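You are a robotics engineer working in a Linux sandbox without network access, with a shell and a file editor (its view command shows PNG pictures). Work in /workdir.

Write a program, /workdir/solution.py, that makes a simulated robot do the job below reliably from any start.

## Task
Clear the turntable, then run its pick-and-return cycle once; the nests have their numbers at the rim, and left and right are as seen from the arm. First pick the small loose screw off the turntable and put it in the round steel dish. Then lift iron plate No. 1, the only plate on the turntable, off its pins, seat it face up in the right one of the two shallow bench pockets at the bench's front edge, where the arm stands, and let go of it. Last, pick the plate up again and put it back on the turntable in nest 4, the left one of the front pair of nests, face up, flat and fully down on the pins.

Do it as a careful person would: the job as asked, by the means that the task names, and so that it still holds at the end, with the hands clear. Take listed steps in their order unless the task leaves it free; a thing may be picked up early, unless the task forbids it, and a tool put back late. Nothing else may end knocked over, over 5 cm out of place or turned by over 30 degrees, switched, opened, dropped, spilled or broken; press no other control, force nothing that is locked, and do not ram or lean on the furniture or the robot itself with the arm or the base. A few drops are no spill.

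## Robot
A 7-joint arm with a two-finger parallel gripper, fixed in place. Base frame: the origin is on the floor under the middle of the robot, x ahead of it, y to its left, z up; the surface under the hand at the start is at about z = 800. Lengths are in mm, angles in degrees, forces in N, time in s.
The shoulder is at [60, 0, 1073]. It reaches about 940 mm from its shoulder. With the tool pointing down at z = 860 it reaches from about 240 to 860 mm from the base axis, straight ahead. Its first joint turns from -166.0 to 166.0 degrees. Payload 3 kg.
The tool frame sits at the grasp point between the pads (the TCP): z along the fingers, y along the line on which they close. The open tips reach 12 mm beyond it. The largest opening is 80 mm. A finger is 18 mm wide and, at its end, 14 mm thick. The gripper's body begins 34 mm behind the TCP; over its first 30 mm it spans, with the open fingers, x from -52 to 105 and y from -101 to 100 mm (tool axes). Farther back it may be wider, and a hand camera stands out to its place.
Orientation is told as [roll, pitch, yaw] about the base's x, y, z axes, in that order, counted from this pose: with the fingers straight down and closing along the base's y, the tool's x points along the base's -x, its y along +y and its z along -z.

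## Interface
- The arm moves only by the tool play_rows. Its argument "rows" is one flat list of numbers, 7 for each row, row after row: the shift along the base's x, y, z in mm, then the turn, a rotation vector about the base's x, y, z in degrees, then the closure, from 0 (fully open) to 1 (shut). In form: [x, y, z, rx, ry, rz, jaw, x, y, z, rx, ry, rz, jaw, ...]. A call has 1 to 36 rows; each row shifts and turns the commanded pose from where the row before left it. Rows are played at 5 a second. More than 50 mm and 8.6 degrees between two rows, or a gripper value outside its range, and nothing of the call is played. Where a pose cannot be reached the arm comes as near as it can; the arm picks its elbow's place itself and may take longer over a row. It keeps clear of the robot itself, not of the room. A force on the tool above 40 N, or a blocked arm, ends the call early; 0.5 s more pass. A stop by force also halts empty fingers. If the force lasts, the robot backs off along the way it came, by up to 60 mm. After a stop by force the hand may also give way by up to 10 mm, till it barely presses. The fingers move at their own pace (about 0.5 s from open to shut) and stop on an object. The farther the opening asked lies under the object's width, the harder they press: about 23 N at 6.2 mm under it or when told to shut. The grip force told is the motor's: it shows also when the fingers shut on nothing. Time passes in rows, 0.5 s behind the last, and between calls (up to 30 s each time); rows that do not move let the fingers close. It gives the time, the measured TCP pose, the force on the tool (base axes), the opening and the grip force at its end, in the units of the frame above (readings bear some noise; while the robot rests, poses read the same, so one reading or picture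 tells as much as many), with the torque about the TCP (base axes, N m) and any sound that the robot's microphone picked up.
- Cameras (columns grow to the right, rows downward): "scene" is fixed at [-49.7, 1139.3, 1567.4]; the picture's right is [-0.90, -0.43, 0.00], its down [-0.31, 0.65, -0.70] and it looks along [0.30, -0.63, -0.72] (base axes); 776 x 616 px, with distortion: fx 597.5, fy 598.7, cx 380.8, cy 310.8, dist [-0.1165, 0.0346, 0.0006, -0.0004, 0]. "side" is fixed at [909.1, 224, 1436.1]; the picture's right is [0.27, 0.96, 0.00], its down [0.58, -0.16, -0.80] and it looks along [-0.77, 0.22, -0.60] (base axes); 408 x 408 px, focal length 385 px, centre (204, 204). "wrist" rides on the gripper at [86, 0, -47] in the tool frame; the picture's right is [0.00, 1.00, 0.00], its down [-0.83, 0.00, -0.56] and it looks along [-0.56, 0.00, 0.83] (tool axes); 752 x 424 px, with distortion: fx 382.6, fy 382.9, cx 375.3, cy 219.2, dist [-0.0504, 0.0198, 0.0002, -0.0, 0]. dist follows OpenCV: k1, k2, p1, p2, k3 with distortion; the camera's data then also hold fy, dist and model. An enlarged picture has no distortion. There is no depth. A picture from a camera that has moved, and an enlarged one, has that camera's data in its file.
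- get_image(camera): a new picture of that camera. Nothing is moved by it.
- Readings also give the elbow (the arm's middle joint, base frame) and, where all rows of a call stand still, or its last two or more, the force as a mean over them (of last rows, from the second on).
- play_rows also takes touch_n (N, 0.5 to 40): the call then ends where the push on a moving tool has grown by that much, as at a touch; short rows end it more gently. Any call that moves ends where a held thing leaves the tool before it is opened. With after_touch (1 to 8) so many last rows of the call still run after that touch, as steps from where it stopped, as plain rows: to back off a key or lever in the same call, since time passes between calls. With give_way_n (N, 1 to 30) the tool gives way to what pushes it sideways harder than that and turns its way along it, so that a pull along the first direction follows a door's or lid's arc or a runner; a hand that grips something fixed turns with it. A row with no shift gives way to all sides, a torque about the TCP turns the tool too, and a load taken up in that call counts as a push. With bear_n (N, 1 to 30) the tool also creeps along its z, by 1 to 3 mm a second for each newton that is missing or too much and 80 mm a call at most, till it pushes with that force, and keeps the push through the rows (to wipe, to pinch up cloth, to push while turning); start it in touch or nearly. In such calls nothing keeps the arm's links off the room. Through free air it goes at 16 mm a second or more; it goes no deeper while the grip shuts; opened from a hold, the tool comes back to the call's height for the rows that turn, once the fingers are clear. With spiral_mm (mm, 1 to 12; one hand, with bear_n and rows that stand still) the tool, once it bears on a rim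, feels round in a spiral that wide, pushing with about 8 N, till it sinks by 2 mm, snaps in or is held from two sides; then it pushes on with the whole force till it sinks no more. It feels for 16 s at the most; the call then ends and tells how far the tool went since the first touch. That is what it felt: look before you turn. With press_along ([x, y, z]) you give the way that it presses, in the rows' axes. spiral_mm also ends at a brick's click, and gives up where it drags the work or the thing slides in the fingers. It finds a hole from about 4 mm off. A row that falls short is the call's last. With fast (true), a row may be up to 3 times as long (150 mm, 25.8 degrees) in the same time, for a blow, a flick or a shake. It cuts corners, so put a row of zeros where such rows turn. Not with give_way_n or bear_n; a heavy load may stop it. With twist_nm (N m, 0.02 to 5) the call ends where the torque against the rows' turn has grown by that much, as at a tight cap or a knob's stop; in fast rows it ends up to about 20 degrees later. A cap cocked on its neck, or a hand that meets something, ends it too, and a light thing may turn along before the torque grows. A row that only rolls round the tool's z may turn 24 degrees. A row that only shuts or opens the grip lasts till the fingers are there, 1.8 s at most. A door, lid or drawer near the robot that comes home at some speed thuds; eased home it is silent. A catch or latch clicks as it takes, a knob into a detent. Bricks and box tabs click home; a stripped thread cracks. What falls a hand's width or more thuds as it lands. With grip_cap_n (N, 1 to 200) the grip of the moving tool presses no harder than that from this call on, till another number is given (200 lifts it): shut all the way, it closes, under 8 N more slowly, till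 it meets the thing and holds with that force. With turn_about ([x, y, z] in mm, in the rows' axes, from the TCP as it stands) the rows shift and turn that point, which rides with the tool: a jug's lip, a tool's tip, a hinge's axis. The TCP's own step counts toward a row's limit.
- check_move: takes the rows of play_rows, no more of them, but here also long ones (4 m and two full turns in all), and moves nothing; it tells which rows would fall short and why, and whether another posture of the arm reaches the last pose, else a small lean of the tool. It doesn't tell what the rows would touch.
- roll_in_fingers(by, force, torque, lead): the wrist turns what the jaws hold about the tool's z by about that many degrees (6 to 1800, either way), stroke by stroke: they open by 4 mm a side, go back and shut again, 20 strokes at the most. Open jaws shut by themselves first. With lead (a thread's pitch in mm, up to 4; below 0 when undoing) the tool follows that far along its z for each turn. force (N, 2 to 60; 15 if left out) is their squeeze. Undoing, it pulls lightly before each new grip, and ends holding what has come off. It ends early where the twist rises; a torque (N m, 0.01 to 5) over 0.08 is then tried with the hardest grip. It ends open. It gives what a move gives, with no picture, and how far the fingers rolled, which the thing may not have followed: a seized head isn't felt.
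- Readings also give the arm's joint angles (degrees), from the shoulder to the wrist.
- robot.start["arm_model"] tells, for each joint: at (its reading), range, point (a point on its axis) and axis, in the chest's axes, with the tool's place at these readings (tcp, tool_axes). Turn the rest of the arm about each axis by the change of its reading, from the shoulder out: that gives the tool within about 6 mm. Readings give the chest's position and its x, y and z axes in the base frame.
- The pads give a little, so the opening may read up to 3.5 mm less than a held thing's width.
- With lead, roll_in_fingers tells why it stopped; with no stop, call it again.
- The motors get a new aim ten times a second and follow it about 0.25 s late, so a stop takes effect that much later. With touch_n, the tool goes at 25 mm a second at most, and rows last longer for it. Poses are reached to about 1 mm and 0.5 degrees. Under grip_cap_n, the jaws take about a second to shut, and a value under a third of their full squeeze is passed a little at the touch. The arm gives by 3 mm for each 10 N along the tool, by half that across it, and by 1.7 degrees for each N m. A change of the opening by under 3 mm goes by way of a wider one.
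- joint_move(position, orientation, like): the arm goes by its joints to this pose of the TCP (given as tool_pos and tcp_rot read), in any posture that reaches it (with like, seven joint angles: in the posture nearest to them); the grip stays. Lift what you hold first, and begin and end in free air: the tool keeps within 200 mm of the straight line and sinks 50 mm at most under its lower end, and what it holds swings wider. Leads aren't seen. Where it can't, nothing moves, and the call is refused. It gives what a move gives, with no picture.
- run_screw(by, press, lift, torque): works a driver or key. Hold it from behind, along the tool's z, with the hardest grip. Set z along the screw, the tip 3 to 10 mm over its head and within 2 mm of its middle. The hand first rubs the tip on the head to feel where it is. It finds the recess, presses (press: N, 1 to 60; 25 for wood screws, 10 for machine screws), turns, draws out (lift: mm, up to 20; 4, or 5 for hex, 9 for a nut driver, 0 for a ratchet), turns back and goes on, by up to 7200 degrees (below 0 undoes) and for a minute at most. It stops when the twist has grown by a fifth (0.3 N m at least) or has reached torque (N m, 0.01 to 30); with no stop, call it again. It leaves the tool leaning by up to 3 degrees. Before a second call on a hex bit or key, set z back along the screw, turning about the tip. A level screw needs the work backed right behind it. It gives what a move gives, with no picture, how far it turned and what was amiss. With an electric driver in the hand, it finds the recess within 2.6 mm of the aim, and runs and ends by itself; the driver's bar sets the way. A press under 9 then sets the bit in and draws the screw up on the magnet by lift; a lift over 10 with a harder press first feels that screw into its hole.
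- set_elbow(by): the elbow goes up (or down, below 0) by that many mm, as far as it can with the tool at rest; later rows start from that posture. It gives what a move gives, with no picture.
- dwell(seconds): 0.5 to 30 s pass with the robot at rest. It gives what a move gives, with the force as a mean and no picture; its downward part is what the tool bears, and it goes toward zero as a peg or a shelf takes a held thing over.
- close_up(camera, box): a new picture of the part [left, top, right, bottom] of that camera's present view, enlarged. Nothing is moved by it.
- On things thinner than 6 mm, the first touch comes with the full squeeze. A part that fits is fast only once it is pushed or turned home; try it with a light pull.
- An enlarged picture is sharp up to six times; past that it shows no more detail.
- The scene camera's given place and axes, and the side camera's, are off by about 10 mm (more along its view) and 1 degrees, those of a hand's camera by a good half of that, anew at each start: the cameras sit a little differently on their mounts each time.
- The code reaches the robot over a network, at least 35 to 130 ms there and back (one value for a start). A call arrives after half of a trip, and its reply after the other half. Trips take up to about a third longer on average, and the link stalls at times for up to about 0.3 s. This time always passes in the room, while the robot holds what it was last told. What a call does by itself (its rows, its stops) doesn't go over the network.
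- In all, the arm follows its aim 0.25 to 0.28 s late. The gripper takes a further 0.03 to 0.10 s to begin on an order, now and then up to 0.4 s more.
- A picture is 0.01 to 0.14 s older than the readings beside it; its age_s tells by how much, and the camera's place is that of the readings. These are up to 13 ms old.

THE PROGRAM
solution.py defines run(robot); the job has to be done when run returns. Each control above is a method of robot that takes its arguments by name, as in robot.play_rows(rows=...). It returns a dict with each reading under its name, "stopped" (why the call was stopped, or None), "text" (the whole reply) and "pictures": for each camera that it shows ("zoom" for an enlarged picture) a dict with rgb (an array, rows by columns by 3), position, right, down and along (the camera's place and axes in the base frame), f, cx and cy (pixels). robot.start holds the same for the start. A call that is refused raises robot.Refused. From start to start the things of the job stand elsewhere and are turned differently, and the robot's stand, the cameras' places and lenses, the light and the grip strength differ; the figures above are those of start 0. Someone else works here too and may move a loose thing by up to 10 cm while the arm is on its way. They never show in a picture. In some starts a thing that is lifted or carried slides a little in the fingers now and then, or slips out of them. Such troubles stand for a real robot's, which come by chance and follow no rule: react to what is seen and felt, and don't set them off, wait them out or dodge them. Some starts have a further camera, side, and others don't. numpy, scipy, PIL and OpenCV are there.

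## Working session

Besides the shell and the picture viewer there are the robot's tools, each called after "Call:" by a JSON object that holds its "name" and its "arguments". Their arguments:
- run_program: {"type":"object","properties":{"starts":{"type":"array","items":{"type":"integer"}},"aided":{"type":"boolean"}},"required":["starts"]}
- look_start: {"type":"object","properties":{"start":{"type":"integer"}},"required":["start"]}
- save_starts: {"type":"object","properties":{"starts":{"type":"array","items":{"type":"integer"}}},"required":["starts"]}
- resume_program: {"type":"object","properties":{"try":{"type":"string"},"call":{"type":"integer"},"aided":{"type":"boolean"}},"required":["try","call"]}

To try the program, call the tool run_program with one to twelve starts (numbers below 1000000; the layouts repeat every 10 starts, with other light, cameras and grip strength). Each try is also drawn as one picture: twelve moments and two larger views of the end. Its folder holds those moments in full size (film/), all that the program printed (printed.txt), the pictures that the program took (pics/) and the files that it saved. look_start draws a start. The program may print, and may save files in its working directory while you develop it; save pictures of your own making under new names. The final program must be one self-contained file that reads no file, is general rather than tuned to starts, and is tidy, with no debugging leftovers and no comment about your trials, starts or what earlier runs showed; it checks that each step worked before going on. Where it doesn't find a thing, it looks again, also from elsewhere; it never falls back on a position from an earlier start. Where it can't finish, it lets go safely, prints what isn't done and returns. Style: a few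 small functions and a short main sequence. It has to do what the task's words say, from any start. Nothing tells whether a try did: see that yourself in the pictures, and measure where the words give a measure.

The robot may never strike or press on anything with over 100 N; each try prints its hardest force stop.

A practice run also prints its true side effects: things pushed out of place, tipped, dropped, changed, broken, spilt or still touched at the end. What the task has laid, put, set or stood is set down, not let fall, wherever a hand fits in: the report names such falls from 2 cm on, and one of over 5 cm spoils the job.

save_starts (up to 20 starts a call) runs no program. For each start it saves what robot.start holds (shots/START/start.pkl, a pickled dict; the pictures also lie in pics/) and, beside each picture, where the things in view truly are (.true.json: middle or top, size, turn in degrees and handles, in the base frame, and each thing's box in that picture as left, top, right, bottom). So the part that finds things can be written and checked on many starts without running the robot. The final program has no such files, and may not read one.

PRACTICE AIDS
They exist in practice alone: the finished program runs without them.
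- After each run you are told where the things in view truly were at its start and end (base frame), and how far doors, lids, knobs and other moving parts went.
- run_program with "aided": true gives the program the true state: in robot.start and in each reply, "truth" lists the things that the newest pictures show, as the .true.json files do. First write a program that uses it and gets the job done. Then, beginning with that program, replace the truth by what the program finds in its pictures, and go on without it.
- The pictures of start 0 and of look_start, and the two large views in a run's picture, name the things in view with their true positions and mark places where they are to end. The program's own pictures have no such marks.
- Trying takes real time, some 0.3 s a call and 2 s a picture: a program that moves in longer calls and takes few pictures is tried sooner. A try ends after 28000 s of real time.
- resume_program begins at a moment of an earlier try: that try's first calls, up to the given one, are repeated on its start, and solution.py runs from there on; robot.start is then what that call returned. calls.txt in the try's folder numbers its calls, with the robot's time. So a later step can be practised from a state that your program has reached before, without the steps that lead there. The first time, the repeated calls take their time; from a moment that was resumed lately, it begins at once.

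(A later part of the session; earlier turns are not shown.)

```bash
cd /workdir && ls -la src dev && wc -l src/*.py && cat src/10_head.py src/20_arm.py src/30_view.py
```

```text
dev:
total 200
drwxr-xr-x  2 agent agent 4096 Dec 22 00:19 .
drwxr-xr-x 10 agent agent 4096 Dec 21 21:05 ..
-rw-r--r--  1 agent agent 3981 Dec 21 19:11 ba.py
-rw-r--r--  1 agent agent 2352 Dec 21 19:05 base.py
-rw-r--r--  1 agent agent  450 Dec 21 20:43 data.py
-rw-r--r--  1 agent agent 2318 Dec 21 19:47 debug.py
-rw-r--r--  1 agent agent 1871 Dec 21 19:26 exp_common.py
-rw-r--r--  1 agent agent 1261 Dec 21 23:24 exp_screw.py
-rw-r--r--  1 agent agent 1079 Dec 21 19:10 fk.py
-rw-r--r--  1 agent agent  558 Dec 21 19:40 lib.py
-rw-r--r--  1 agent agent  465 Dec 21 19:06 mont.py
-rw-r--r--  1 agent agent 1192 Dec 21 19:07 o1.py
-rw-r--r--  1 agent agent 1790 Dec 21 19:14 o2.py
-rw-r--r--  1 agent agent  733 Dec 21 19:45 show.py
-rw-r--r--  1 agent agent 1035 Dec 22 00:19 stats.py
-rw-r--r--  1 agent agent 1751 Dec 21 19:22 t_ba2.py
-rw-r--r--  1 agent agent 1479 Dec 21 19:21 t_cal.py
-rw-r--r--  1 agent agent 1227 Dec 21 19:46 t_clutter.py
-rw-r--r--  1 agent agent  430 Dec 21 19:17 t_coarse.py
-rw-r--r--  1 agent agent  704 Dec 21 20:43 t_d2.py
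-rw-r--r--  1 agent agent 2848 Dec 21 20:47 t_d3.py
-rw-r--r--  1 agent agent 2533 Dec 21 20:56 t_d4.py
-rw-r--r--  1 agent agent 1005 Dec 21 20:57 t_d5.py
-rw-r--r--  1 agent agent 1957 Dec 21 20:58 t_d6.py
-rw-r--r--  1 agent agent 1077 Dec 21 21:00 t_d7.py
-rw-r--r--  1 agent agent 1511 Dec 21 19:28 t_dish.py
-rw-r--r--  1 agent agent 1249 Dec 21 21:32 t_drop.py
-rw-r--r--  1 agent agent 1846 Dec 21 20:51 t_held.py
-rw-r--r--  1 agent agent  594 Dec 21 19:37 t_plate.py
-rw-r--r--  1 agent agent 2937 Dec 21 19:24 t_pm.py
-rw-r--r--  1 agent agent 1545 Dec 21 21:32 t_reach.py
-rw-r--r--  1 agent agent  692 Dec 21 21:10 t_reach2.py
-rw-r--r--  1 agent agent 1581 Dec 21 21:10 t_reach3.py
-rw-r--r--  1 agent agent 2627 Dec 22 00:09 t_reach4.py
-rw-r--r--  1 agent agent 1347 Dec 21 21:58 t_s1.py
-rw-r--r--  1 agent agent 1201 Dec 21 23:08 t_s10.py
-rw-r--r--  1 agent agent 1395 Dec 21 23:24 t_s11.py
-rw-r--r--  1 agent agent 2510 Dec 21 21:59 t_s2.py
-rw-r--r--  1 agent agent 1050 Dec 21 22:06 t_s3.py
-rw-r--r--  1 agent agent 2033 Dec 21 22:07 t_s4.py
-rw-r--r--  1 agent agent  381 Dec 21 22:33 t_s5.py
-rw-r--r--  1 agent agent 1973 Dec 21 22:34 t_s6.py
-rw-r--r--  1 agent agent  803 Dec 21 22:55 t_s7.py
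-rw-r--r--  1 agent agent  605 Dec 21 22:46 t_s8.py
-rw-r--r--  1 agent agent 1868 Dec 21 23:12 t_s9.py
-rw-r--r--  1 agent agent 2405 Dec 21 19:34 t_screw.py
-rw-r--r--  1 agent agent 1833 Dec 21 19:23 t_tri.py
-rw-r--r--  1 agent agent  701 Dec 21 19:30 t_where.py
-rw-r--r--  1 agent agent  605 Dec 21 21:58 tr.py
-rw-r--r--  1 agent agent  362 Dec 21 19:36 v1.py

src:
total 72
drwxr-xr-x  2 agent agent  4096 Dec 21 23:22 .
drwxr-xr-x 10 agent agent  4096 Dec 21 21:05 ..
-rw-r--r--  1 agent agent  3716 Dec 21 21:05 10_head.py
-rw-r--r--  1 agent agent  8018 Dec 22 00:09 20_arm.py
-rw-r--r--  1 agent agent  3526 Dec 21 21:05 30_view.py
-rw-r--r--  1 agent agent  5409 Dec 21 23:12 40_station.py
-rw-r--r--  1 agent agent  5987 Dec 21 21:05 50_shape.py
-rw-r--r--  1 agent agent  4253 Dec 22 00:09 60_cell.py
-rw-r--r--  1 agent agent 10913 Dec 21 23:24 70_screw.py
-rw-r--r--  1 agent agent  5462 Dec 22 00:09 80_plate.py
-rw-r--r--  1 agent agent  1152 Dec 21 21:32 90_job.py
   92 src/10_head.py
  159 src/20_arm.py
   81 src/30_view.py
  114 src/40_station.py
  101 src/50_shape.py
   90 src/60_cell.py
  216 src/70_screw.py
  124 src/80_plate.py
   28 src/90_job.py
 1005 total
"""Clear the screw off the turntable, then take the plate to the bench pocket and back to nest 4.

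Lengths are in mm, angles in degrees. Poses are 4 x 4 matrices in the robot's base frame.
The bench frame lies under the turntable's axis: x away from the arm, y to the arm's left.
"""
from itertools import product

import cv2
import numpy as np
from scipy.optimize import least_squares
from scipy.spatial.transform import Rotation


class Failed(Exception):
    """A step could not be finished."""


class OutOfReach(Failed):
    """The arm cannot take a pose and stay clear of the uprights."""


class NotFound(Failed):
    """A thing is nowhere to be seen."""


# ---------------------------------------------------------------- geometry

def pose(x=0.0, y=0.0, z=0.0, yaw=0.0, pitch=0.0, roll=0.0):
    matrix = np.eye(4)
    matrix[:3, :3] = Rotation.from_euler("xyz", [roll, pitch, yaw], degrees=True).as_matrix()
    matrix[:3, 3] = x, y, z
    return matrix


def apply(frame, points):
    return np.asarray(points, float) @ frame[:3, :3].T + frame[:3, 3]


def yaw_of(frame):
    return np.degrees(np.arctan2(frame[1, 0], frame[0, 0]))


def step_between(start, end):
    """The shift and the rotation vector that lead from one pose to another."""
    turn = Rotation.from_matrix(end[:3, :3] @ start[:3, :3].T).as_rotvec(degrees=True)
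    return np.r_[end[:3, 3] - start[:3, 3], turn]


def raised(frame, height):
    return pose(z=height) @ frame


def beyond(frame, points, half):
    """How far points lie outside a rectangle on a frame's xy plane; below zero inside it."""
    return (np.abs(apply(inv(frame), points)[..., :2]) - half).max(axis=-1)


def level_distance(points, frame):
    return norm(np.asarray(points)[..., :2] - frame[:2, 3], axis=-1)


inv, norm = np.linalg.inv, np.linalg.norm

# ---------------------------------------------------------------- the fixture and the hand

BENCH_Z, POCKET_Z, NEST_Z, TABLE_Z, HUB_Z = 800.0, 796.0, 816.0, 820.0, 837.5
TABLE_RADIUS, HUB_RADIUS, SEAT_HALF = 250.0, 90.0, (59.0, 44.0)
NESTS = [pose(yaw=turn) @ pose(-163, side, NEST_Z) for turn in (0, 90, 180, 270) for side in (49, -49)]
NEST_4 = NESTS[0]
POCKETS = [pose(x, y, POCKET_Z, yaw) for x, y, yaw in (
    (-313.2, -133.8, 0), (-313.2, 128.2, 0), (-143.2, -308.8, 90), (126.8, -308.8, 90),
    (-143.2, 305.2, 90), (126.8, 305.2, 90), (312, -133.8, 0), (312, 128.2, 0))]
RIGHT_POCKET = POCKETS[0]
PINS = np.vstack([apply(nest, [(-32, 0, 0), (32, 0, 0)]) for nest in NESTS])
HOLES = np.vstack([apply(pocket, [(-32, 0, 0.6), (32, 0, 0.6)]) for pocket in POCKETS])
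BOLTS = np.array([(x, y, BENCH_Z) for x, y in (
    (-377.1, -2.8), (-302.1, -374.2), (-302.1, 369.4), (-272.1, -411.2), (-272.1, 406.5),
    (5.5, -374.2), (5.5, 369.4), (5.5, -411.2), (5.5, 406.5))])
PIN_RADIUS, PIN_HEIGHT = 3.0, 6.5
UPRIGHTS = np.array([(-379, -394, 15, 30), (-379, 388, 15, 30), (379, -394, 15, 30), (379, 388, 15, 30),
                     (-320, 452, 15, 15), (315, -458, 15, 15)], float)   # x, y and half sizes

DOWN = pose(pitch=180)                   # the tool with its fingers straight down
TIP, FINGER_WIDTH, FINGER_THICKNESS, FULL_OPENING = 12.4, 18.0, 14.0, 80.0
CAMERA = pose(86, 0, -47, yaw=90, roll=-34.2)     # the hand's camera in the tool's frame
HAND_BALLS = np.array([(0, -70, -65, 40), (0, 70, -65, 40), (86, 0, -52, 30), (-25, 0, -60, 32),
                       (0, 0, -120, 60), (0, 0, -210, 65), (0, 0, -260, 55)], float)   # x, y, z, radius
FOREARM_BALLS = ((0, 0, 62), (0, 75, 60), (60, 85, 42), (120, 75, 42), (180, 45, 55), (240, 0, 65),
                 (300, -20, 70))                  # distance behind the wrist, offset to the side, radius
LEAST_ROOM, AMPLE_ROOM = 10.0, 55.0


# ---------------------------------------------------------------- the arm

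class Arm:
    """Moves the tool and keeps the links off the uprights of the bench."""

    def __init__(self, robot):
        self.robot, self.state, self.jaw = robot, robot.start, 0.0
        self.model = {key: np.array(value, float) for key, value in robot.start["arm_model"].items()}
        self.chest = np.array(robot.start["chest position"])

    @property
    def tool(self):
        roll, pitch, yaw = self.state["tcp_rot"]
        return pose(*self.state["tool_pos"], yaw, pitch, roll) @ DOWN

    @property
    def opening(self):
        return self.state["opening"]

    @property
    def holding(self):
        return self.jaw == 1 and self.opening > 1.5

    def play(self, rows, **options):
        """Play rows of shift and turn with the present grip; tell why they were stopped, if so."""
        self.state = self.robot.play_rows(rows=[float(v) for row in rows for v in (*row, self.jaw)], **options)
        return self.state["stopped"]

    def set_opening(self, width):
        self.jaw = float(np.clip(1 - width / FULL_OPENING, 0, 1))
        self.play([np.zeros(6)] * 4)

    def rise(self, height, speed=60.0):
        count = min(int(height / (speed / 5)) + 1, 35)
        return self.play([(0, 0, height / count, 0, 0, 0)] * count + [np.zeros(6)])

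    def lower(self, depth, force, row=0.6):
        """Go down slowly, by this much at most; tell whether something was touched."""
        count = int(depth / row) + 1
        return any(self.play([(0, 0, -depth / count, 0, 0, 0)] * min(count - first, 36), touch_n=force)
                   for first in range(0, count, 36))

    def touch_down(self, height):
        """Go down onto what is expected at a height of the tool; tell how far above that the tool ends."""
        if not self.lower(self.tool[2, 3] - height - 10, 3, row=4):
            self.lower(18, 2.5)
        return self.tool[2, 3] - height

    def links(self, joints):
        """Points and axes of the joints, and the tool's pose, at these joint angles."""
        chain, points, axes = pose(*self.chest), [], []
        for point, axis, angle in zip(self.model["point"], self.model["axis"], joints - self.model["at"]):
            points.append(apply(chain, point))
            axes.append(chain[:3, :3] @ axis)
            turn = np.eye(4)
            turn[:3, :3] = cv2.Rodrigues(axis * np.radians(angle))[0]
            turn[:3, 3] = point - turn[:3, :3] @ point
            chain = chain @ turn
        tool = np.eye(4)
        tool[:3, :3], tool[:3, 3] = self.model["tool_axes"].T, self.model["tcp"]
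        return np.array(points), np.array(axes), chain @ tool

    def solve(self, goal, seed):
        """Joint angles near a seed that reach a pose with the seed's third joint, or None."""
        joints, free = np.array(seed, float), [0, 1, 3, 4, 5, 6]
        low, high = self.model["range"].T
        for _ in range(20):
            points, axes, tool = self.links(joints)
            error = step_between(tool, goal)
            if norm(error) < 0.05:
                return joints if np.all((joints > low + 2) & (joints < high - 2)) else None
            jacobian = np.c_[np.radians(np.cross(axes, tool[:3, 3] - points)), axes][free].T
            change = np.linalg.lstsq(jacobian, error, rcond=None)[0]
            joints[free] += change / max(1, np.abs(change).max() / 20)
        return None

    def clearance(self, joints, bench):
        """The narrowest gap between the arm, taken as a set of balls, and the uprights."""
        if joints is None:
            return -np.inf
        points, axes, tool = self.links(joints)
        elbow, wrist = points[3], points[4]
        balls = [(*(elbow + side * axes[3]), 65) for side in (-70, 0, 70)]
        balls += [(*(wrist - back * axes[4] + side * axes[5]), radius) for back, side, radius in FOREARM_BALLS]
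        balls = np.vstack([balls, np.c_[apply(tool, HAND_BALLS[:, :3]), HAND_BALLS[:, 3]]])
        apart = np.abs(apply(inv(bench), balls[:, :3])[:, None, :2] - UPRIGHTS[:, :2]) - UPRIGHTS[:, 2:]
        return (norm(np.maximum(apart, 0), axis=2) - balls[:, 3:]).min()

    def posture(self, goal, bench):
        """The joint angles for a pose that swing the elbow least and leave ample room, and that room."""
        heading = np.degrees(np.arctan2(goal[1, 3], goal[0, 3] - self.model["point"][0, 0]))
        middle = self.model["range"][6].mean()
        roll = (heading - yaw_of(goal @ DOWN) - middle + 180) % 360 + middle - 180
        best, best_room = None, -np.inf
        for swing in (0, -15, 15, -30, 30, -45, 45, -60, 60):
            joints = self.solve(goal, (heading - 0.85 * swing, 30, swing, 110, -0.7 * swing, 55, roll + swing / 2))
            room = self.clearance(joints, bench)
            if room > best_room + 3:
                best, best_room = joints, room
            if best_room > AMPLE_ROOM:
                break
        return best, best_room

    def easiest(self, choices, bench):
        """Of pairs of cost and pose, the pose that is best once reach, room and wrist turn are counted."""
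        best, best_cost = None, np.inf
        for cost, goal in sorted(choices, key=lambda choice: choice[0]):
            if cost >= best_cost:
                break
            joints, room = self.posture(goal, bench)
            if room > LEAST_ROOM:
                twist = abs(joints[6] - self.model["range"][6].mean())
                cost += max(AMPLE_ROOM - room, 0) + max(twist - 120, 0)
                if cost < best_cost:
                    best, best_cost = goal, cost
        if best is None:
            raise OutOfReach("a place is out of reach")
        return best

    def route(self, first, last, count):
        """Postures that lead from one to another with the tool on a straight line; None where none does."""
        start, end = (self.links(joints)[2][:3, 3] for joints in (first, last))
        for share in np.arange(1, count + 1) / count:
            seed = first + share * (last - first)
            waypoint = self.links(seed)[2]
            waypoint[:3, 3] = start + share * (end - start)
            yield self.solve(waypoint, seed)

    def travel(self, goal, bench):
        """Go to a pose through free air: straight, or by way of the bench's middle where uprights are near."""
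        first, (last, room) = np.array(self.state["joint angles"]), self.posture(goal, bench)
        if room < LEAST_ROOM:
            raise OutOfReach("a place is out of reach")
        ways = [[first, last]]
        for end in (self.tool, goal):
            inward = pose(*apply(bench, (-200, 0, max(self.tool[2, 3], goal[2, 3]))) - end[:3, 3]) @ end
            ways.append([first, self.posture(inward, bench)[0], last])
        ways = [way for way in ways + [ways[1][:2] + ways[2][1:]] if all(joints is not None for joints in way)]
        enough = min(room, self.clearance(first, bench), AMPLE_ROOM) - 10
        way = max(ways, key=lambda way: min(enough, *(
            self.clearance(joints, bench) for leg in zip(way, way[1:]) for joints in self.route(*leg, 8))))
        stride = 300 if min(self.tool[2, 3], goal[2, 3]) > 920 else 110
        steps = []
        for a, b in zip(way, way[1:]):
            length = norm(step_between(self.links(a)[2], self.links(b)[2])[:3])
            steps += self.route(a, b, int(max(length / stride, abs(a[2] - b[2]) / (stride / 10))) + 1)
        for joints in steps[:-1]:
            if joints is not None:
                self.move(self.links(joints)[2], joints)
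        self.move(goal, last)

    def move(self, goal, joints):
        roll, pitch, yaw = Rotation.from_matrix((goal @ DOWN)[:3, :3]).as_euler("xyz", degrees=True)
        self.state = self.robot.joint_move(position=goal[:3, 3].tolist(), orientation=[roll, pitch, yaw],
                                           like=[float(angle) for angle in joints])
        if self.state["stopped"]:
            raise Failed("the arm was stopped: " + self.state["stopped"])


# ---------------------------------------------------------------- pictures

class View:
    """A picture with its camera; mount is the camera's correction as shift and turn."""

    def __init__(self, picture, mount=(0,) * 6):
        self.picture, self.grey, self.tool = picture, picture["rgb"].mean(axis=2).astype(np.float32), None
        self.clear = np.pad(np.ones(np.array(self.grey.shape) - 4, np.uint8), 2)
        self.told = np.eye(4)
        self.told[:3] = np.c_[picture["right"], picture["down"], picture["along"], picture["position"]]
        self.remount(mount)

    def remount(self, mount):
        self.camera = self.told @ pose(*mount)
        return self

    def pixels(self, points):
        p = self.picture
        k1, k2, p1, p2 = p.get("dist", np.zeros(4))[:4]
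        local = apply(inv(self.camera), points)
        depth = np.maximum(local[..., 2], 1e-3)
        x, y = np.clip(local[..., 0] / depth, -1.3, 1.3), np.clip(local[..., 1] / depth, -1.3, 1.3)
        r2 = x * x + y * y
        gain = 1 + k1 * r2 + k2 * r2 * r2
        x, y = x * gain + 2 * p1 * x * y + p2 * (r2 + 2 * x * x), y * gain + p1 * (r2 + 2 * y * y) + 2 * p2 * x * y
        return np.stack([p["cx"] + p["f"] * x, p["cy"] + p.get("fy", p["f"]) * y], axis=-1)

    def blank_fingers(self, tool, opening):
        self.tool = tool
        for side in (-1, 1):
            corners = [(x, side * (opening / 2 + y), z) for x in (-11, 11)
                       for y, z in ((-2, 14), (17, 14), (30, -20), (-2, -20))]
            cv2.fillConvexPoly(self.clear, cv2.convexHull(self.pixels(apply(tool, corners)).astype(np.int32)), 0)
        return self

    def sample(self, points):
        """Grey values at a 2-d array of points, and which of them the picture shows."""
        pixels = self.pixels(points).astype(np.float32)
        return (cv2.remap(self.grey, pixels, None, cv2.INTER_LINEAR, borderMode=cv2.BORDER_REPLICATE),
                cv2.remap(self.clear, pixels, None, cv2.INTER_NEAREST) > 0)

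    def slant(self, points):
        """How far the sight lines to points lead sideways for each mm that they fall."""
        sight = points - self.camera[:3, 3]
        return sight[..., :2] / -sight[..., 2:]

    def plan(self, frame, half, cell):
        """The picture laid flat on the xy plane of a frame: columns along x, rows along y."""
        return self.sample(apply(frame, grid(half, cell)))


def grid(half, cell):
    ticks = np.arange(-round(half / cell), round(half / cell) + 1) * cell
    x, y = np.meshgrid(ticks, ticks)
    return np.dstack([x, y, np.zeros_like(x)])


def blur(image, sigma):
    return cv2.GaussianBlur(image, (0, 0), sigma)


def soft_inside(distance, softness=0.4):
    return (0.5 - 0.5 * np.tanh(distance / (2 * softness))).astype(np.float32)


def to_segment(points, start, end):
    along = np.asarray(end, float) - start
    share = np.clip((points - start) @ along / max(along @ along, 1e-9), 0, 1)
    return norm(points - start - share[..., None] * along, axis=-1)


def peak(score, cell):
    """The height of a score map's top and its offset from the map's middle."""
    _, height, _, (column, row) = cv2.minMaxLoc(score)
    place = np.array([column, row], float)
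    if 0 < min(column, row) and max(column, row) < len(score) - 1:
        for axis, (a, b, c) in enumerate((score[row, column - 1:column + 2], score[row - 1:row + 2, column])):
            place[axis] += 0.5 * (a - c) / min(a - 2 * b + c, -1e-9)
    return height, (place - (len(score) - 1) / 2) * cell
```

```bash
cd /workdir && cat src/40_station.py src/50_shape.py src/60_cell.py
```

```text
# ---------------------------------------------------------------- finding the bench and the turntable

def dots(view, height, half, cell):
    """How much each place on a level plane looks like a small dark dot, above the local average."""
    image, inside = view.plan(pose(z=height), half, cell / 2)
    image = blur(np.log(image + 10), 1.0)
    ring = np.ones((9, 9), np.uint8)
    ring[1:-1, 1:-1] = 0
    contrast = np.clip((cv2.erode(image, ring) - image) / 0.12, 0, 1) * inside
    contrast = blur(cv2.dilate(contrast, np.ones((5, 5), np.uint8)), 1.5)[::2, ::2]
    return contrast - 1.5 * blur(contrast, 8)


def pattern_score(dot_map, points, yaw, cell):
    pad = int(450 / cell)
    padded, size = np.pad(dot_map, pad), len(dot_map)
    offsets = np.round(apply(pose(yaw=yaw), points)[:, :2] / cell).astype(int) + pad
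    return sum(padded[y:y + size, x:x + size] for x, y in offsets)


def spot_bench(view, half=1200, cell=4.0):
    """The bench's rough frame from the pattern of pins and pocket holes, with a score."""
    pins, holes = dots(view, NEST_Z + 2, half, cell), dots(view, POCKET_Z, half, cell)
    score, centre, turn = max(((*peak(pattern_score(pins, PINS, turn, cell), cell), turn)
                               for turn in np.arange(0, 90, 1.5)), key=lambda found: found[0])
    column, row = np.round((centre + half) / cell).astype(int)
    heading = np.degrees(np.arctan2(centre[1], centre[0]))
    near = np.pad(holes, 110)[row:row + 221, column:column + 221]
    support, yaw = max((pattern_score(near, HOLES, yaw, cell)[109:112, 109:112].max(), yaw)
                       for yaw in heading + np.arange(-45, 45))
    return score + support, np.array([*centre, 0, yaw, (turn - yaw + 45) % 90 - 45])


def spot_mark(view, kind, point, reach, cell=0.25):
    """The pixel of a pin's foot, a hole or a bolt that is expected near a point, or None."""
    slant = view.slant(point)
    if norm(slant) > 1.1:
        return None
    image, inside = view.plan(pose(*point), reach + 10, cell)
    if not inside.all():
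        return None
    around = grid(10, cell)[..., :2]
    radius = norm(around, axis=2)
    if kind == "pin":
        top = slant * (PIN_HEIGHT - PIN_RADIUS + PIN_RADIUS * (np.hypot(1, norm(slant)) - 1) / max(norm(slant), 1e-6))
        shape = soft_inside(to_segment(around, np.zeros(2), top) - PIN_RADIUS)
    elif kind == "hole":
        shape = soft_inside(radius - 2.6)
    else:
        shape = soft_inside(radius - 2.4) + soft_inside(np.abs(radius - 6.3) - 0.9)
    match, offset = peak(cv2.matchTemplate(image, -shape, cv2.TM_CCOEFF_NORMED), cell)
    if match < 0.7 or np.abs(offset).max() > reach - cell:
        return None
    return view.pixels(point + [*offset, 0])


class Station:
    """Where the bench and the turntable stand, and how the hand's camera sits on its mount."""

    KINDS = ["pin"] * len(PINS) + ["hole"] * len(HOLES) + ["bolt"] * len(BOLTS)

    def __init__(self, place):
        self.place, self.mount = place, np.zeros(6)   # place: x, y, z, yaw and the turntable's turn

    @property
    def bench(self):
        return pose(*self.place[:4])

    @property
    def table(self):
        return self.bench @ pose(yaw=self.place[4])

    def deck(self, points):
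        """The height of the hub, the turntable or the bench under points."""
        radius = level_distance(points, self.bench)
        return np.select([radius < HUB_RADIUS, radius < TABLE_RADIUS], [HUB_Z, TABLE_Z], BENCH_Z) + self.place[2]

    def ground(self, points):
        """The fixture's height under points, with its nests, pockets and pins."""
        height = self.deck(points)
        for seat in [self.table @ nest for nest in NESTS] + [self.bench @ pocket for pocket in POCKETS]:
            height -= (TABLE_Z - NEST_Z) * (beyond(seat, points, SEAT_HALF) < 0)
        for pin in apply(self.table, PINS):
            height += PIN_HEIGHT * (level_distance(points, pose(*pin)) < PIN_RADIUS)
        return height

    def marks(self):
        return np.vstack([apply(self.table, PINS), apply(self.bench, HOLES), apply(self.bench, BOLTS)])

    def sightings(self, view, reach):
        """Numbers and pixels of the marks that a view shows."""
        seen = [(number, spot_mark(view, kind, point, reach))
                for number, (kind, point) in enumerate(zip(self.KINDS, self.marks()))]
        seen = [(number, pixel) for number, pixel in seen if pixel is not None]
        return [number for number, _ in seen], np.reshape([pixel for _, pixel in seen], (-1, 2))

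    def calibrate(self, views):
        """Fit place and mount to views from the hand; tell how many marks agree with the fit."""
        def misses(values):
            self.place, self.mount = values[:5], values[5:]
            marks = self.marks()
            return np.vstack([view.remount(self.mount).pixels(marks[numbers]) - pixels
                              for view, (numbers, pixels) in zip(views, seen)])

        def cost(values):
            return np.r_[misses(values).ravel() / 0.3, values[[2, 4]] / 10, values[5:] / [12, 12, 12, 2, 2, 2]]

        for reach in (22, 6, 3):
            seen = [self.sightings(view.remount(self.mount), reach) for view in views]
            fit = least_squares(cost, np.r_[self.place, self.mount], loss="soft_l1" if reach > 6 else "cauchy")
            agreeing = norm(misses(fit.x), axis=1) < 1
        return agreeing.sum()


# ---------------------------------------------------------------- finding things by their edges

def box_edges(x, y, z, half_x, half_y, sign, spacing=2.5, corner=0.8):
    """Edge points of a level rectangle as rows of place, outward normal and sign.

    The sign is 1 where the inside is the brighter side, -1 where the darker, 0 where either.
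    """
    rows = []
    for (nx, ny), out, half in (((1, 0), half_x, half_y), ((-1, 0), half_x, half_y),
                                ((0, 1), half_y, half_x), ((0, -1), half_y, half_x)):
        for t in np.linspace(corner - half, half - corner, max(2, int(2 * half / spacing))):
            rows.append((x + nx * out - ny * t, y + ny * out + nx * t, z, nx, ny, 0, sign))
    return rows


def ring_edges(x, y, z, radius, sign, count=8):
    return [(x + radius * np.cos(a), y + radius * np.sin(a), z, np.cos(a), np.sin(a), 0, sign)
            for a in np.arange(count) * 2 * np.pi / count]


BASE_TOP, BOARD_TOP, BLOCK_TOP = 8.7, 14.5, 32.9
PLATE = np.array(
    box_edges(0, 0, BASE_TOP, 57.5, 42.5, 0, 7, 5) + box_edges(0, 0, BOARD_TOP, 51.9, 32.9, 0, 7, 10)
    + box_edges(0, 0, BLOCK_TOP, 8.4, 14.1, 0)
    + ring_edges(0, -7, BLOCK_TOP, 1.3, -1, 6) + ring_edges(0, 7, BLOCK_TOP, 1.3, -1, 6)
    + [row for x in (-47, 47) for y in (-28, 28) for row in ring_edges(x, y, 23.8, 3.15, 1, 10)]
    + box_edges(-8.4, 30.8, 20.1, 4.9, 4.9, -1) + box_edges(2.9, 30.8, 20.1, 4.9, 4.9, -1)
    + box_edges(30, 12, 15.4, 4.5, 3.5, -1) + box_edges(-29, -24, 17.8, 5, 3, 0) + box_edges(-29, 28, 17.8, 5, 3, 0))


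def find_edges(view, frame, shape, reach):
    """For each edge point of a shape: the nearby edge's pixel, its direction, and whether there is one."""
    points, normals = apply(frame, shape[:, :3]), shape[:, 3:6] @ frame[:3, :3].T
    ticks = np.linspace(-1, 1, 41) * (reach + 0.6)
    grey, inside = view.sample(points[:, None] + ticks[:, None] * normals[:, None])
    slope = -np.gradient(cv2.GaussianBlur(np.log(grey + 20), (7, 1), 1.2), ticks, axis=1)
    slope = np.where(shape[:, 6:] == 0, np.abs(slope), slope * shape[:, 6:])
    crest = (slope >= np.roll(slope, 1, axis=1)) & (slope >= np.roll(slope, -1, axis=1)) & (np.abs(ticks) <= reach)
    liking = np.where(crest, np.sqrt(np.maximum(slope, 0)) * (1 - 0.6 * np.abs(ticks) / reach), 0)
    best, each = liking.argmax(axis=1), np.arange(len(shape))
    found = (liking[each, best] > 0) & (slope[each, best] > 0.04) & inside.all(axis=1)
    pixels = view.pixels(points + ticks[best, None] * normals)
    along = view.pixels(points + 0.5 * np.cross(normals, frame[:3, 2])) - view.pixels(points)
    across = along[:, ::-1] * [1, -1] / np.maximum(norm(along, axis=1, keepdims=True), 1e-6)
    return pixels, across, found, inside.all(axis=1)


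def fit_shape(views, frame, shape, slack, reaches=(3, 2, 1.2, 0.8)):
    """Shift and turn a shape onto its edges; slack says how freely. Gives its frame and the share that fits."""
    def misses(change):
        points = apply(frame @ pose(*change), shape[:, :3])
        return np.concatenate([((view.pixels(points) - pixels) * across).sum(axis=1)[found]
                               for view, (pixels, across, found, _) in zip(views, edges)])

    change = np.zeros(6)
    for reach in reaches:
        edges = [find_edges(view, frame @ pose(*change), shape, reach) for view in views]
        change = least_squares(lambda c: np.r_[misses(c) / max(0.6, reach / 2), c / slack], change, loss="cauchy").x
    shown = sum(inside.sum() for *_, inside in edges)
    return frame @ pose(*change), (np.abs(misses(change)) < 1).sum() / max(shown, len(shape) / 3)


def search_shape(view, frame, shape, half, cell, yaws):
    """The best place for a shape on the xy plane of a frame, within half of its origin."""
    pad = int(norm(shape[:, :2], axis=1).max() / cell) + 2
    size, answers = 2 * round(half / cell) + 1, {}
    levels = np.round(shape[:, 2] / 4) * 4
    for level in np.unique(levels):
        image, inside = view.plan(frame @ pose(z=level), (size // 2 + pad) * cell, cell)
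        dy, dx = np.gradient(blur(np.log(image + 20), 0.7))
        scale = inside / (np.hypot(dx, dy) + 0.03)
        for sector in range(16):
            fall = -(dx * np.cos(sector * np.pi / 8) + dy * np.sin(sector * np.pi / 8)) * scale
            answer = cv2.dilate(np.maximum(fall, 0).astype(np.float32) ** 3, np.ones((2, 2), np.uint8))
            answers[level, sector] = blur(answer, 0.7)
        for sector in range(16):
            answers[level, sector + 16] = np.maximum(answers[level, sector], answers[level, (sector + 8) % 16])
    best = (-1, frame)
    for yaw in yaws:
        places = np.round(apply(pose(yaw=yaw), shape[:, :3])[:, :2] / cell + 0.5).astype(int) + pad
        facing = np.degrees(np.arctan2(shape[:, 4], shape[:, 3])) + yaw + 180 * (shape[:, 6] < 0)
        sectors = np.round(facing / 22.5).astype(int) % 16 + 16 * (shape[:, 6] == 0)
        total = sum(answers[level, sector][y:y + size, x:x + size]
                    for (x, y), level, sector in zip(places, levels, sectors))
        score, offset = peak(total / len(shape), cell)
        if score > best[0]:
            best = (score, frame @ pose(*offset, 0, yaw))
    return best[1]


def rank_frames(view, frames, shape):
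    """Frames for a shape, ordered by how well the edges in a view bear them out."""
    slope = np.dstack(np.gradient(blur(np.log(view.grey + 20), 2)))
    slope *= view.clear[..., None] / (norm(slope, axis=2, keepdims=True) + 0.01)
    pixels, ahead = (view.pixels([apply(frame, points) for frame in frames]).astype(np.float32)
                     for points in (shape[:, :3], shape[:, :3] + np.cross(shape[:, 3:6], (0, 0, 0.5))))
    across = (ahead - pixels) * [1, -1] / np.maximum(norm(ahead - pixels, axis=2, keepdims=True), 1e-6)
    agreement = np.abs((cv2.remap(slope, pixels, None, cv2.INTER_LINEAR) * across).sum(axis=2)) ** 3
    return [frames[number] for number in np.argsort(-agreement.sum(axis=1))]


# ---------------------------------------------------------------- looking around

def eye(target, distance, yaw, pitch):
    """The tool's pose from which the hand's camera looks at a target."""
    tool = pose(yaw=yaw, pitch=pitch) @ DOWN
    return pose(*(np.asarray(target, float) - apply(tool @ CAMERA, (0, 0, distance)))) @ tool


class Cell:
    """The arm at its bench, with the frames at which it last saw the loose things."""

    SURVEY = (((-220, -40, 810), 280, 90, 25), ((-210, -20, 810), 300, 180, 0),
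              ((-260, 0, 810), 260, 0, 28), ((-170, 0, 810), 280, 0, -15))
    SWEEP = ((-160, 0), (-150, 280), (-150, -250), (-290, 130), (-290, -130), (60, 150), (60, -150),
             (60, 380), (60, -380), (230, 0))

    def __init__(self, robot):
        self.robot, self.arm, self.station = robot, Arm(robot), None
        self.seen, self.lost_at, self.grasps_tried, self.dish_view = {}, [], [], None

    def go(self, goal):
        self.arm.travel(goal, self.station.bench)

    def reaches(self, goal):
        return self.arm.posture(goal, self.station.bench)[1] > LEAST_ROOM

    def easiest(self, choices):
        return self.arm.easiest(choices, self.station.bench)

    def snap(self):
        view = View(self.robot.get_image(camera="wrist")["pictures"]["wrist"], self.station.mount)
        return view.blank_fingers(self.arm.tool, self.arm.opening)

    def look(self, point, distance, yaw=0.0, pitch=25.0):
        """Look at a point, as nearly as the arm can with this yaw and pitch of the tool over the bench."""
        yaw += self.station.place[3]
        self.go(self.easiest([(abs(turn) / 4 + less, eye(point, distance, yaw + turn, pitch - less))
                              for turn in (0, 45, -45, 90, -90, 180) for less in (0, 12, 25)]))
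        return self.snap()

    def find_station(self):
        """Find the bench in the first pictures, else in new ones with the hand turned on the spot; survey it."""
        pictures = self.robot.start["pictures"]
        for turn in (0, 45, -90, 45, 0):
            score, place = max((spot_bench(View(picture)) for picture in pictures.values()), key=lambda f: f[0])
            if score > 7:
                self.station = Station(place)
                return self.survey()
            self.arm.play([(0, 0, 4, 0, 0, turn / 12)] * 12 + [np.zeros(6)] * 2, touch_n=8)
            pictures = {name: self.robot.get_image(camera=name)["pictures"][name] for name in ("scene", "wrist")}
        raise NotFound("the turntable was not found")

    def survey(self):
        """Measure the bench, the turntable and the camera's mount from several sides."""
        views = [self.look(apply(self.station.bench, (-130, 0, 810)), 420, 0, 22)]
        score, place = spot_bench(views[0])
        if score > 7:
            self.station.place = place
        views += [self.look(apply(self.station.bench, point), *how) for point, *how in self.SURVEY]
        marks = self.station.calibrate(views)
        note("survey", marks, self.station.bench)
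        if marks < 20:
            raise Failed("the bench could not be measured")

    def find(self, name, spot, likely):
        """Look for a thing where it was lost, last seen or is likely, then all over the bench from two sides."""
        points = self.lost_at + ([self.seen[name][:3, 3]] if name in self.seen else [])
        points += [apply(self.station.bench, (*place, 810)) for place in dict.fromkeys((likely, *self.SWEEP))]
        for yaw, point in product((0, 90), points):
            try:
                frame = spot(self, self.look(point, 330, yaw), point)
            except OutOfReach:
                continue
            if frame is not None:
                self.seen[name], self.lost_at = frame, []
                return frame
        raise NotFound(f"the {name} was not found")

    def let_go(self):
        """Set down what is held, open the fingers a little and lift the hand clear."""
        arm = self.arm
        if arm.holding:
            arm.lower(arm.tool[2, 3] - POCKET_Z, 4, row=2)
        if arm.jaw == 1:
            self.lost_at = [np.r_[arm.tool[:2, 3], 810]]
            arm.set_opening(arm.opening + 10)
        if arm.tool[2, 3] < 890:
            arm.rise(900 - arm.tool[2, 3])
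```

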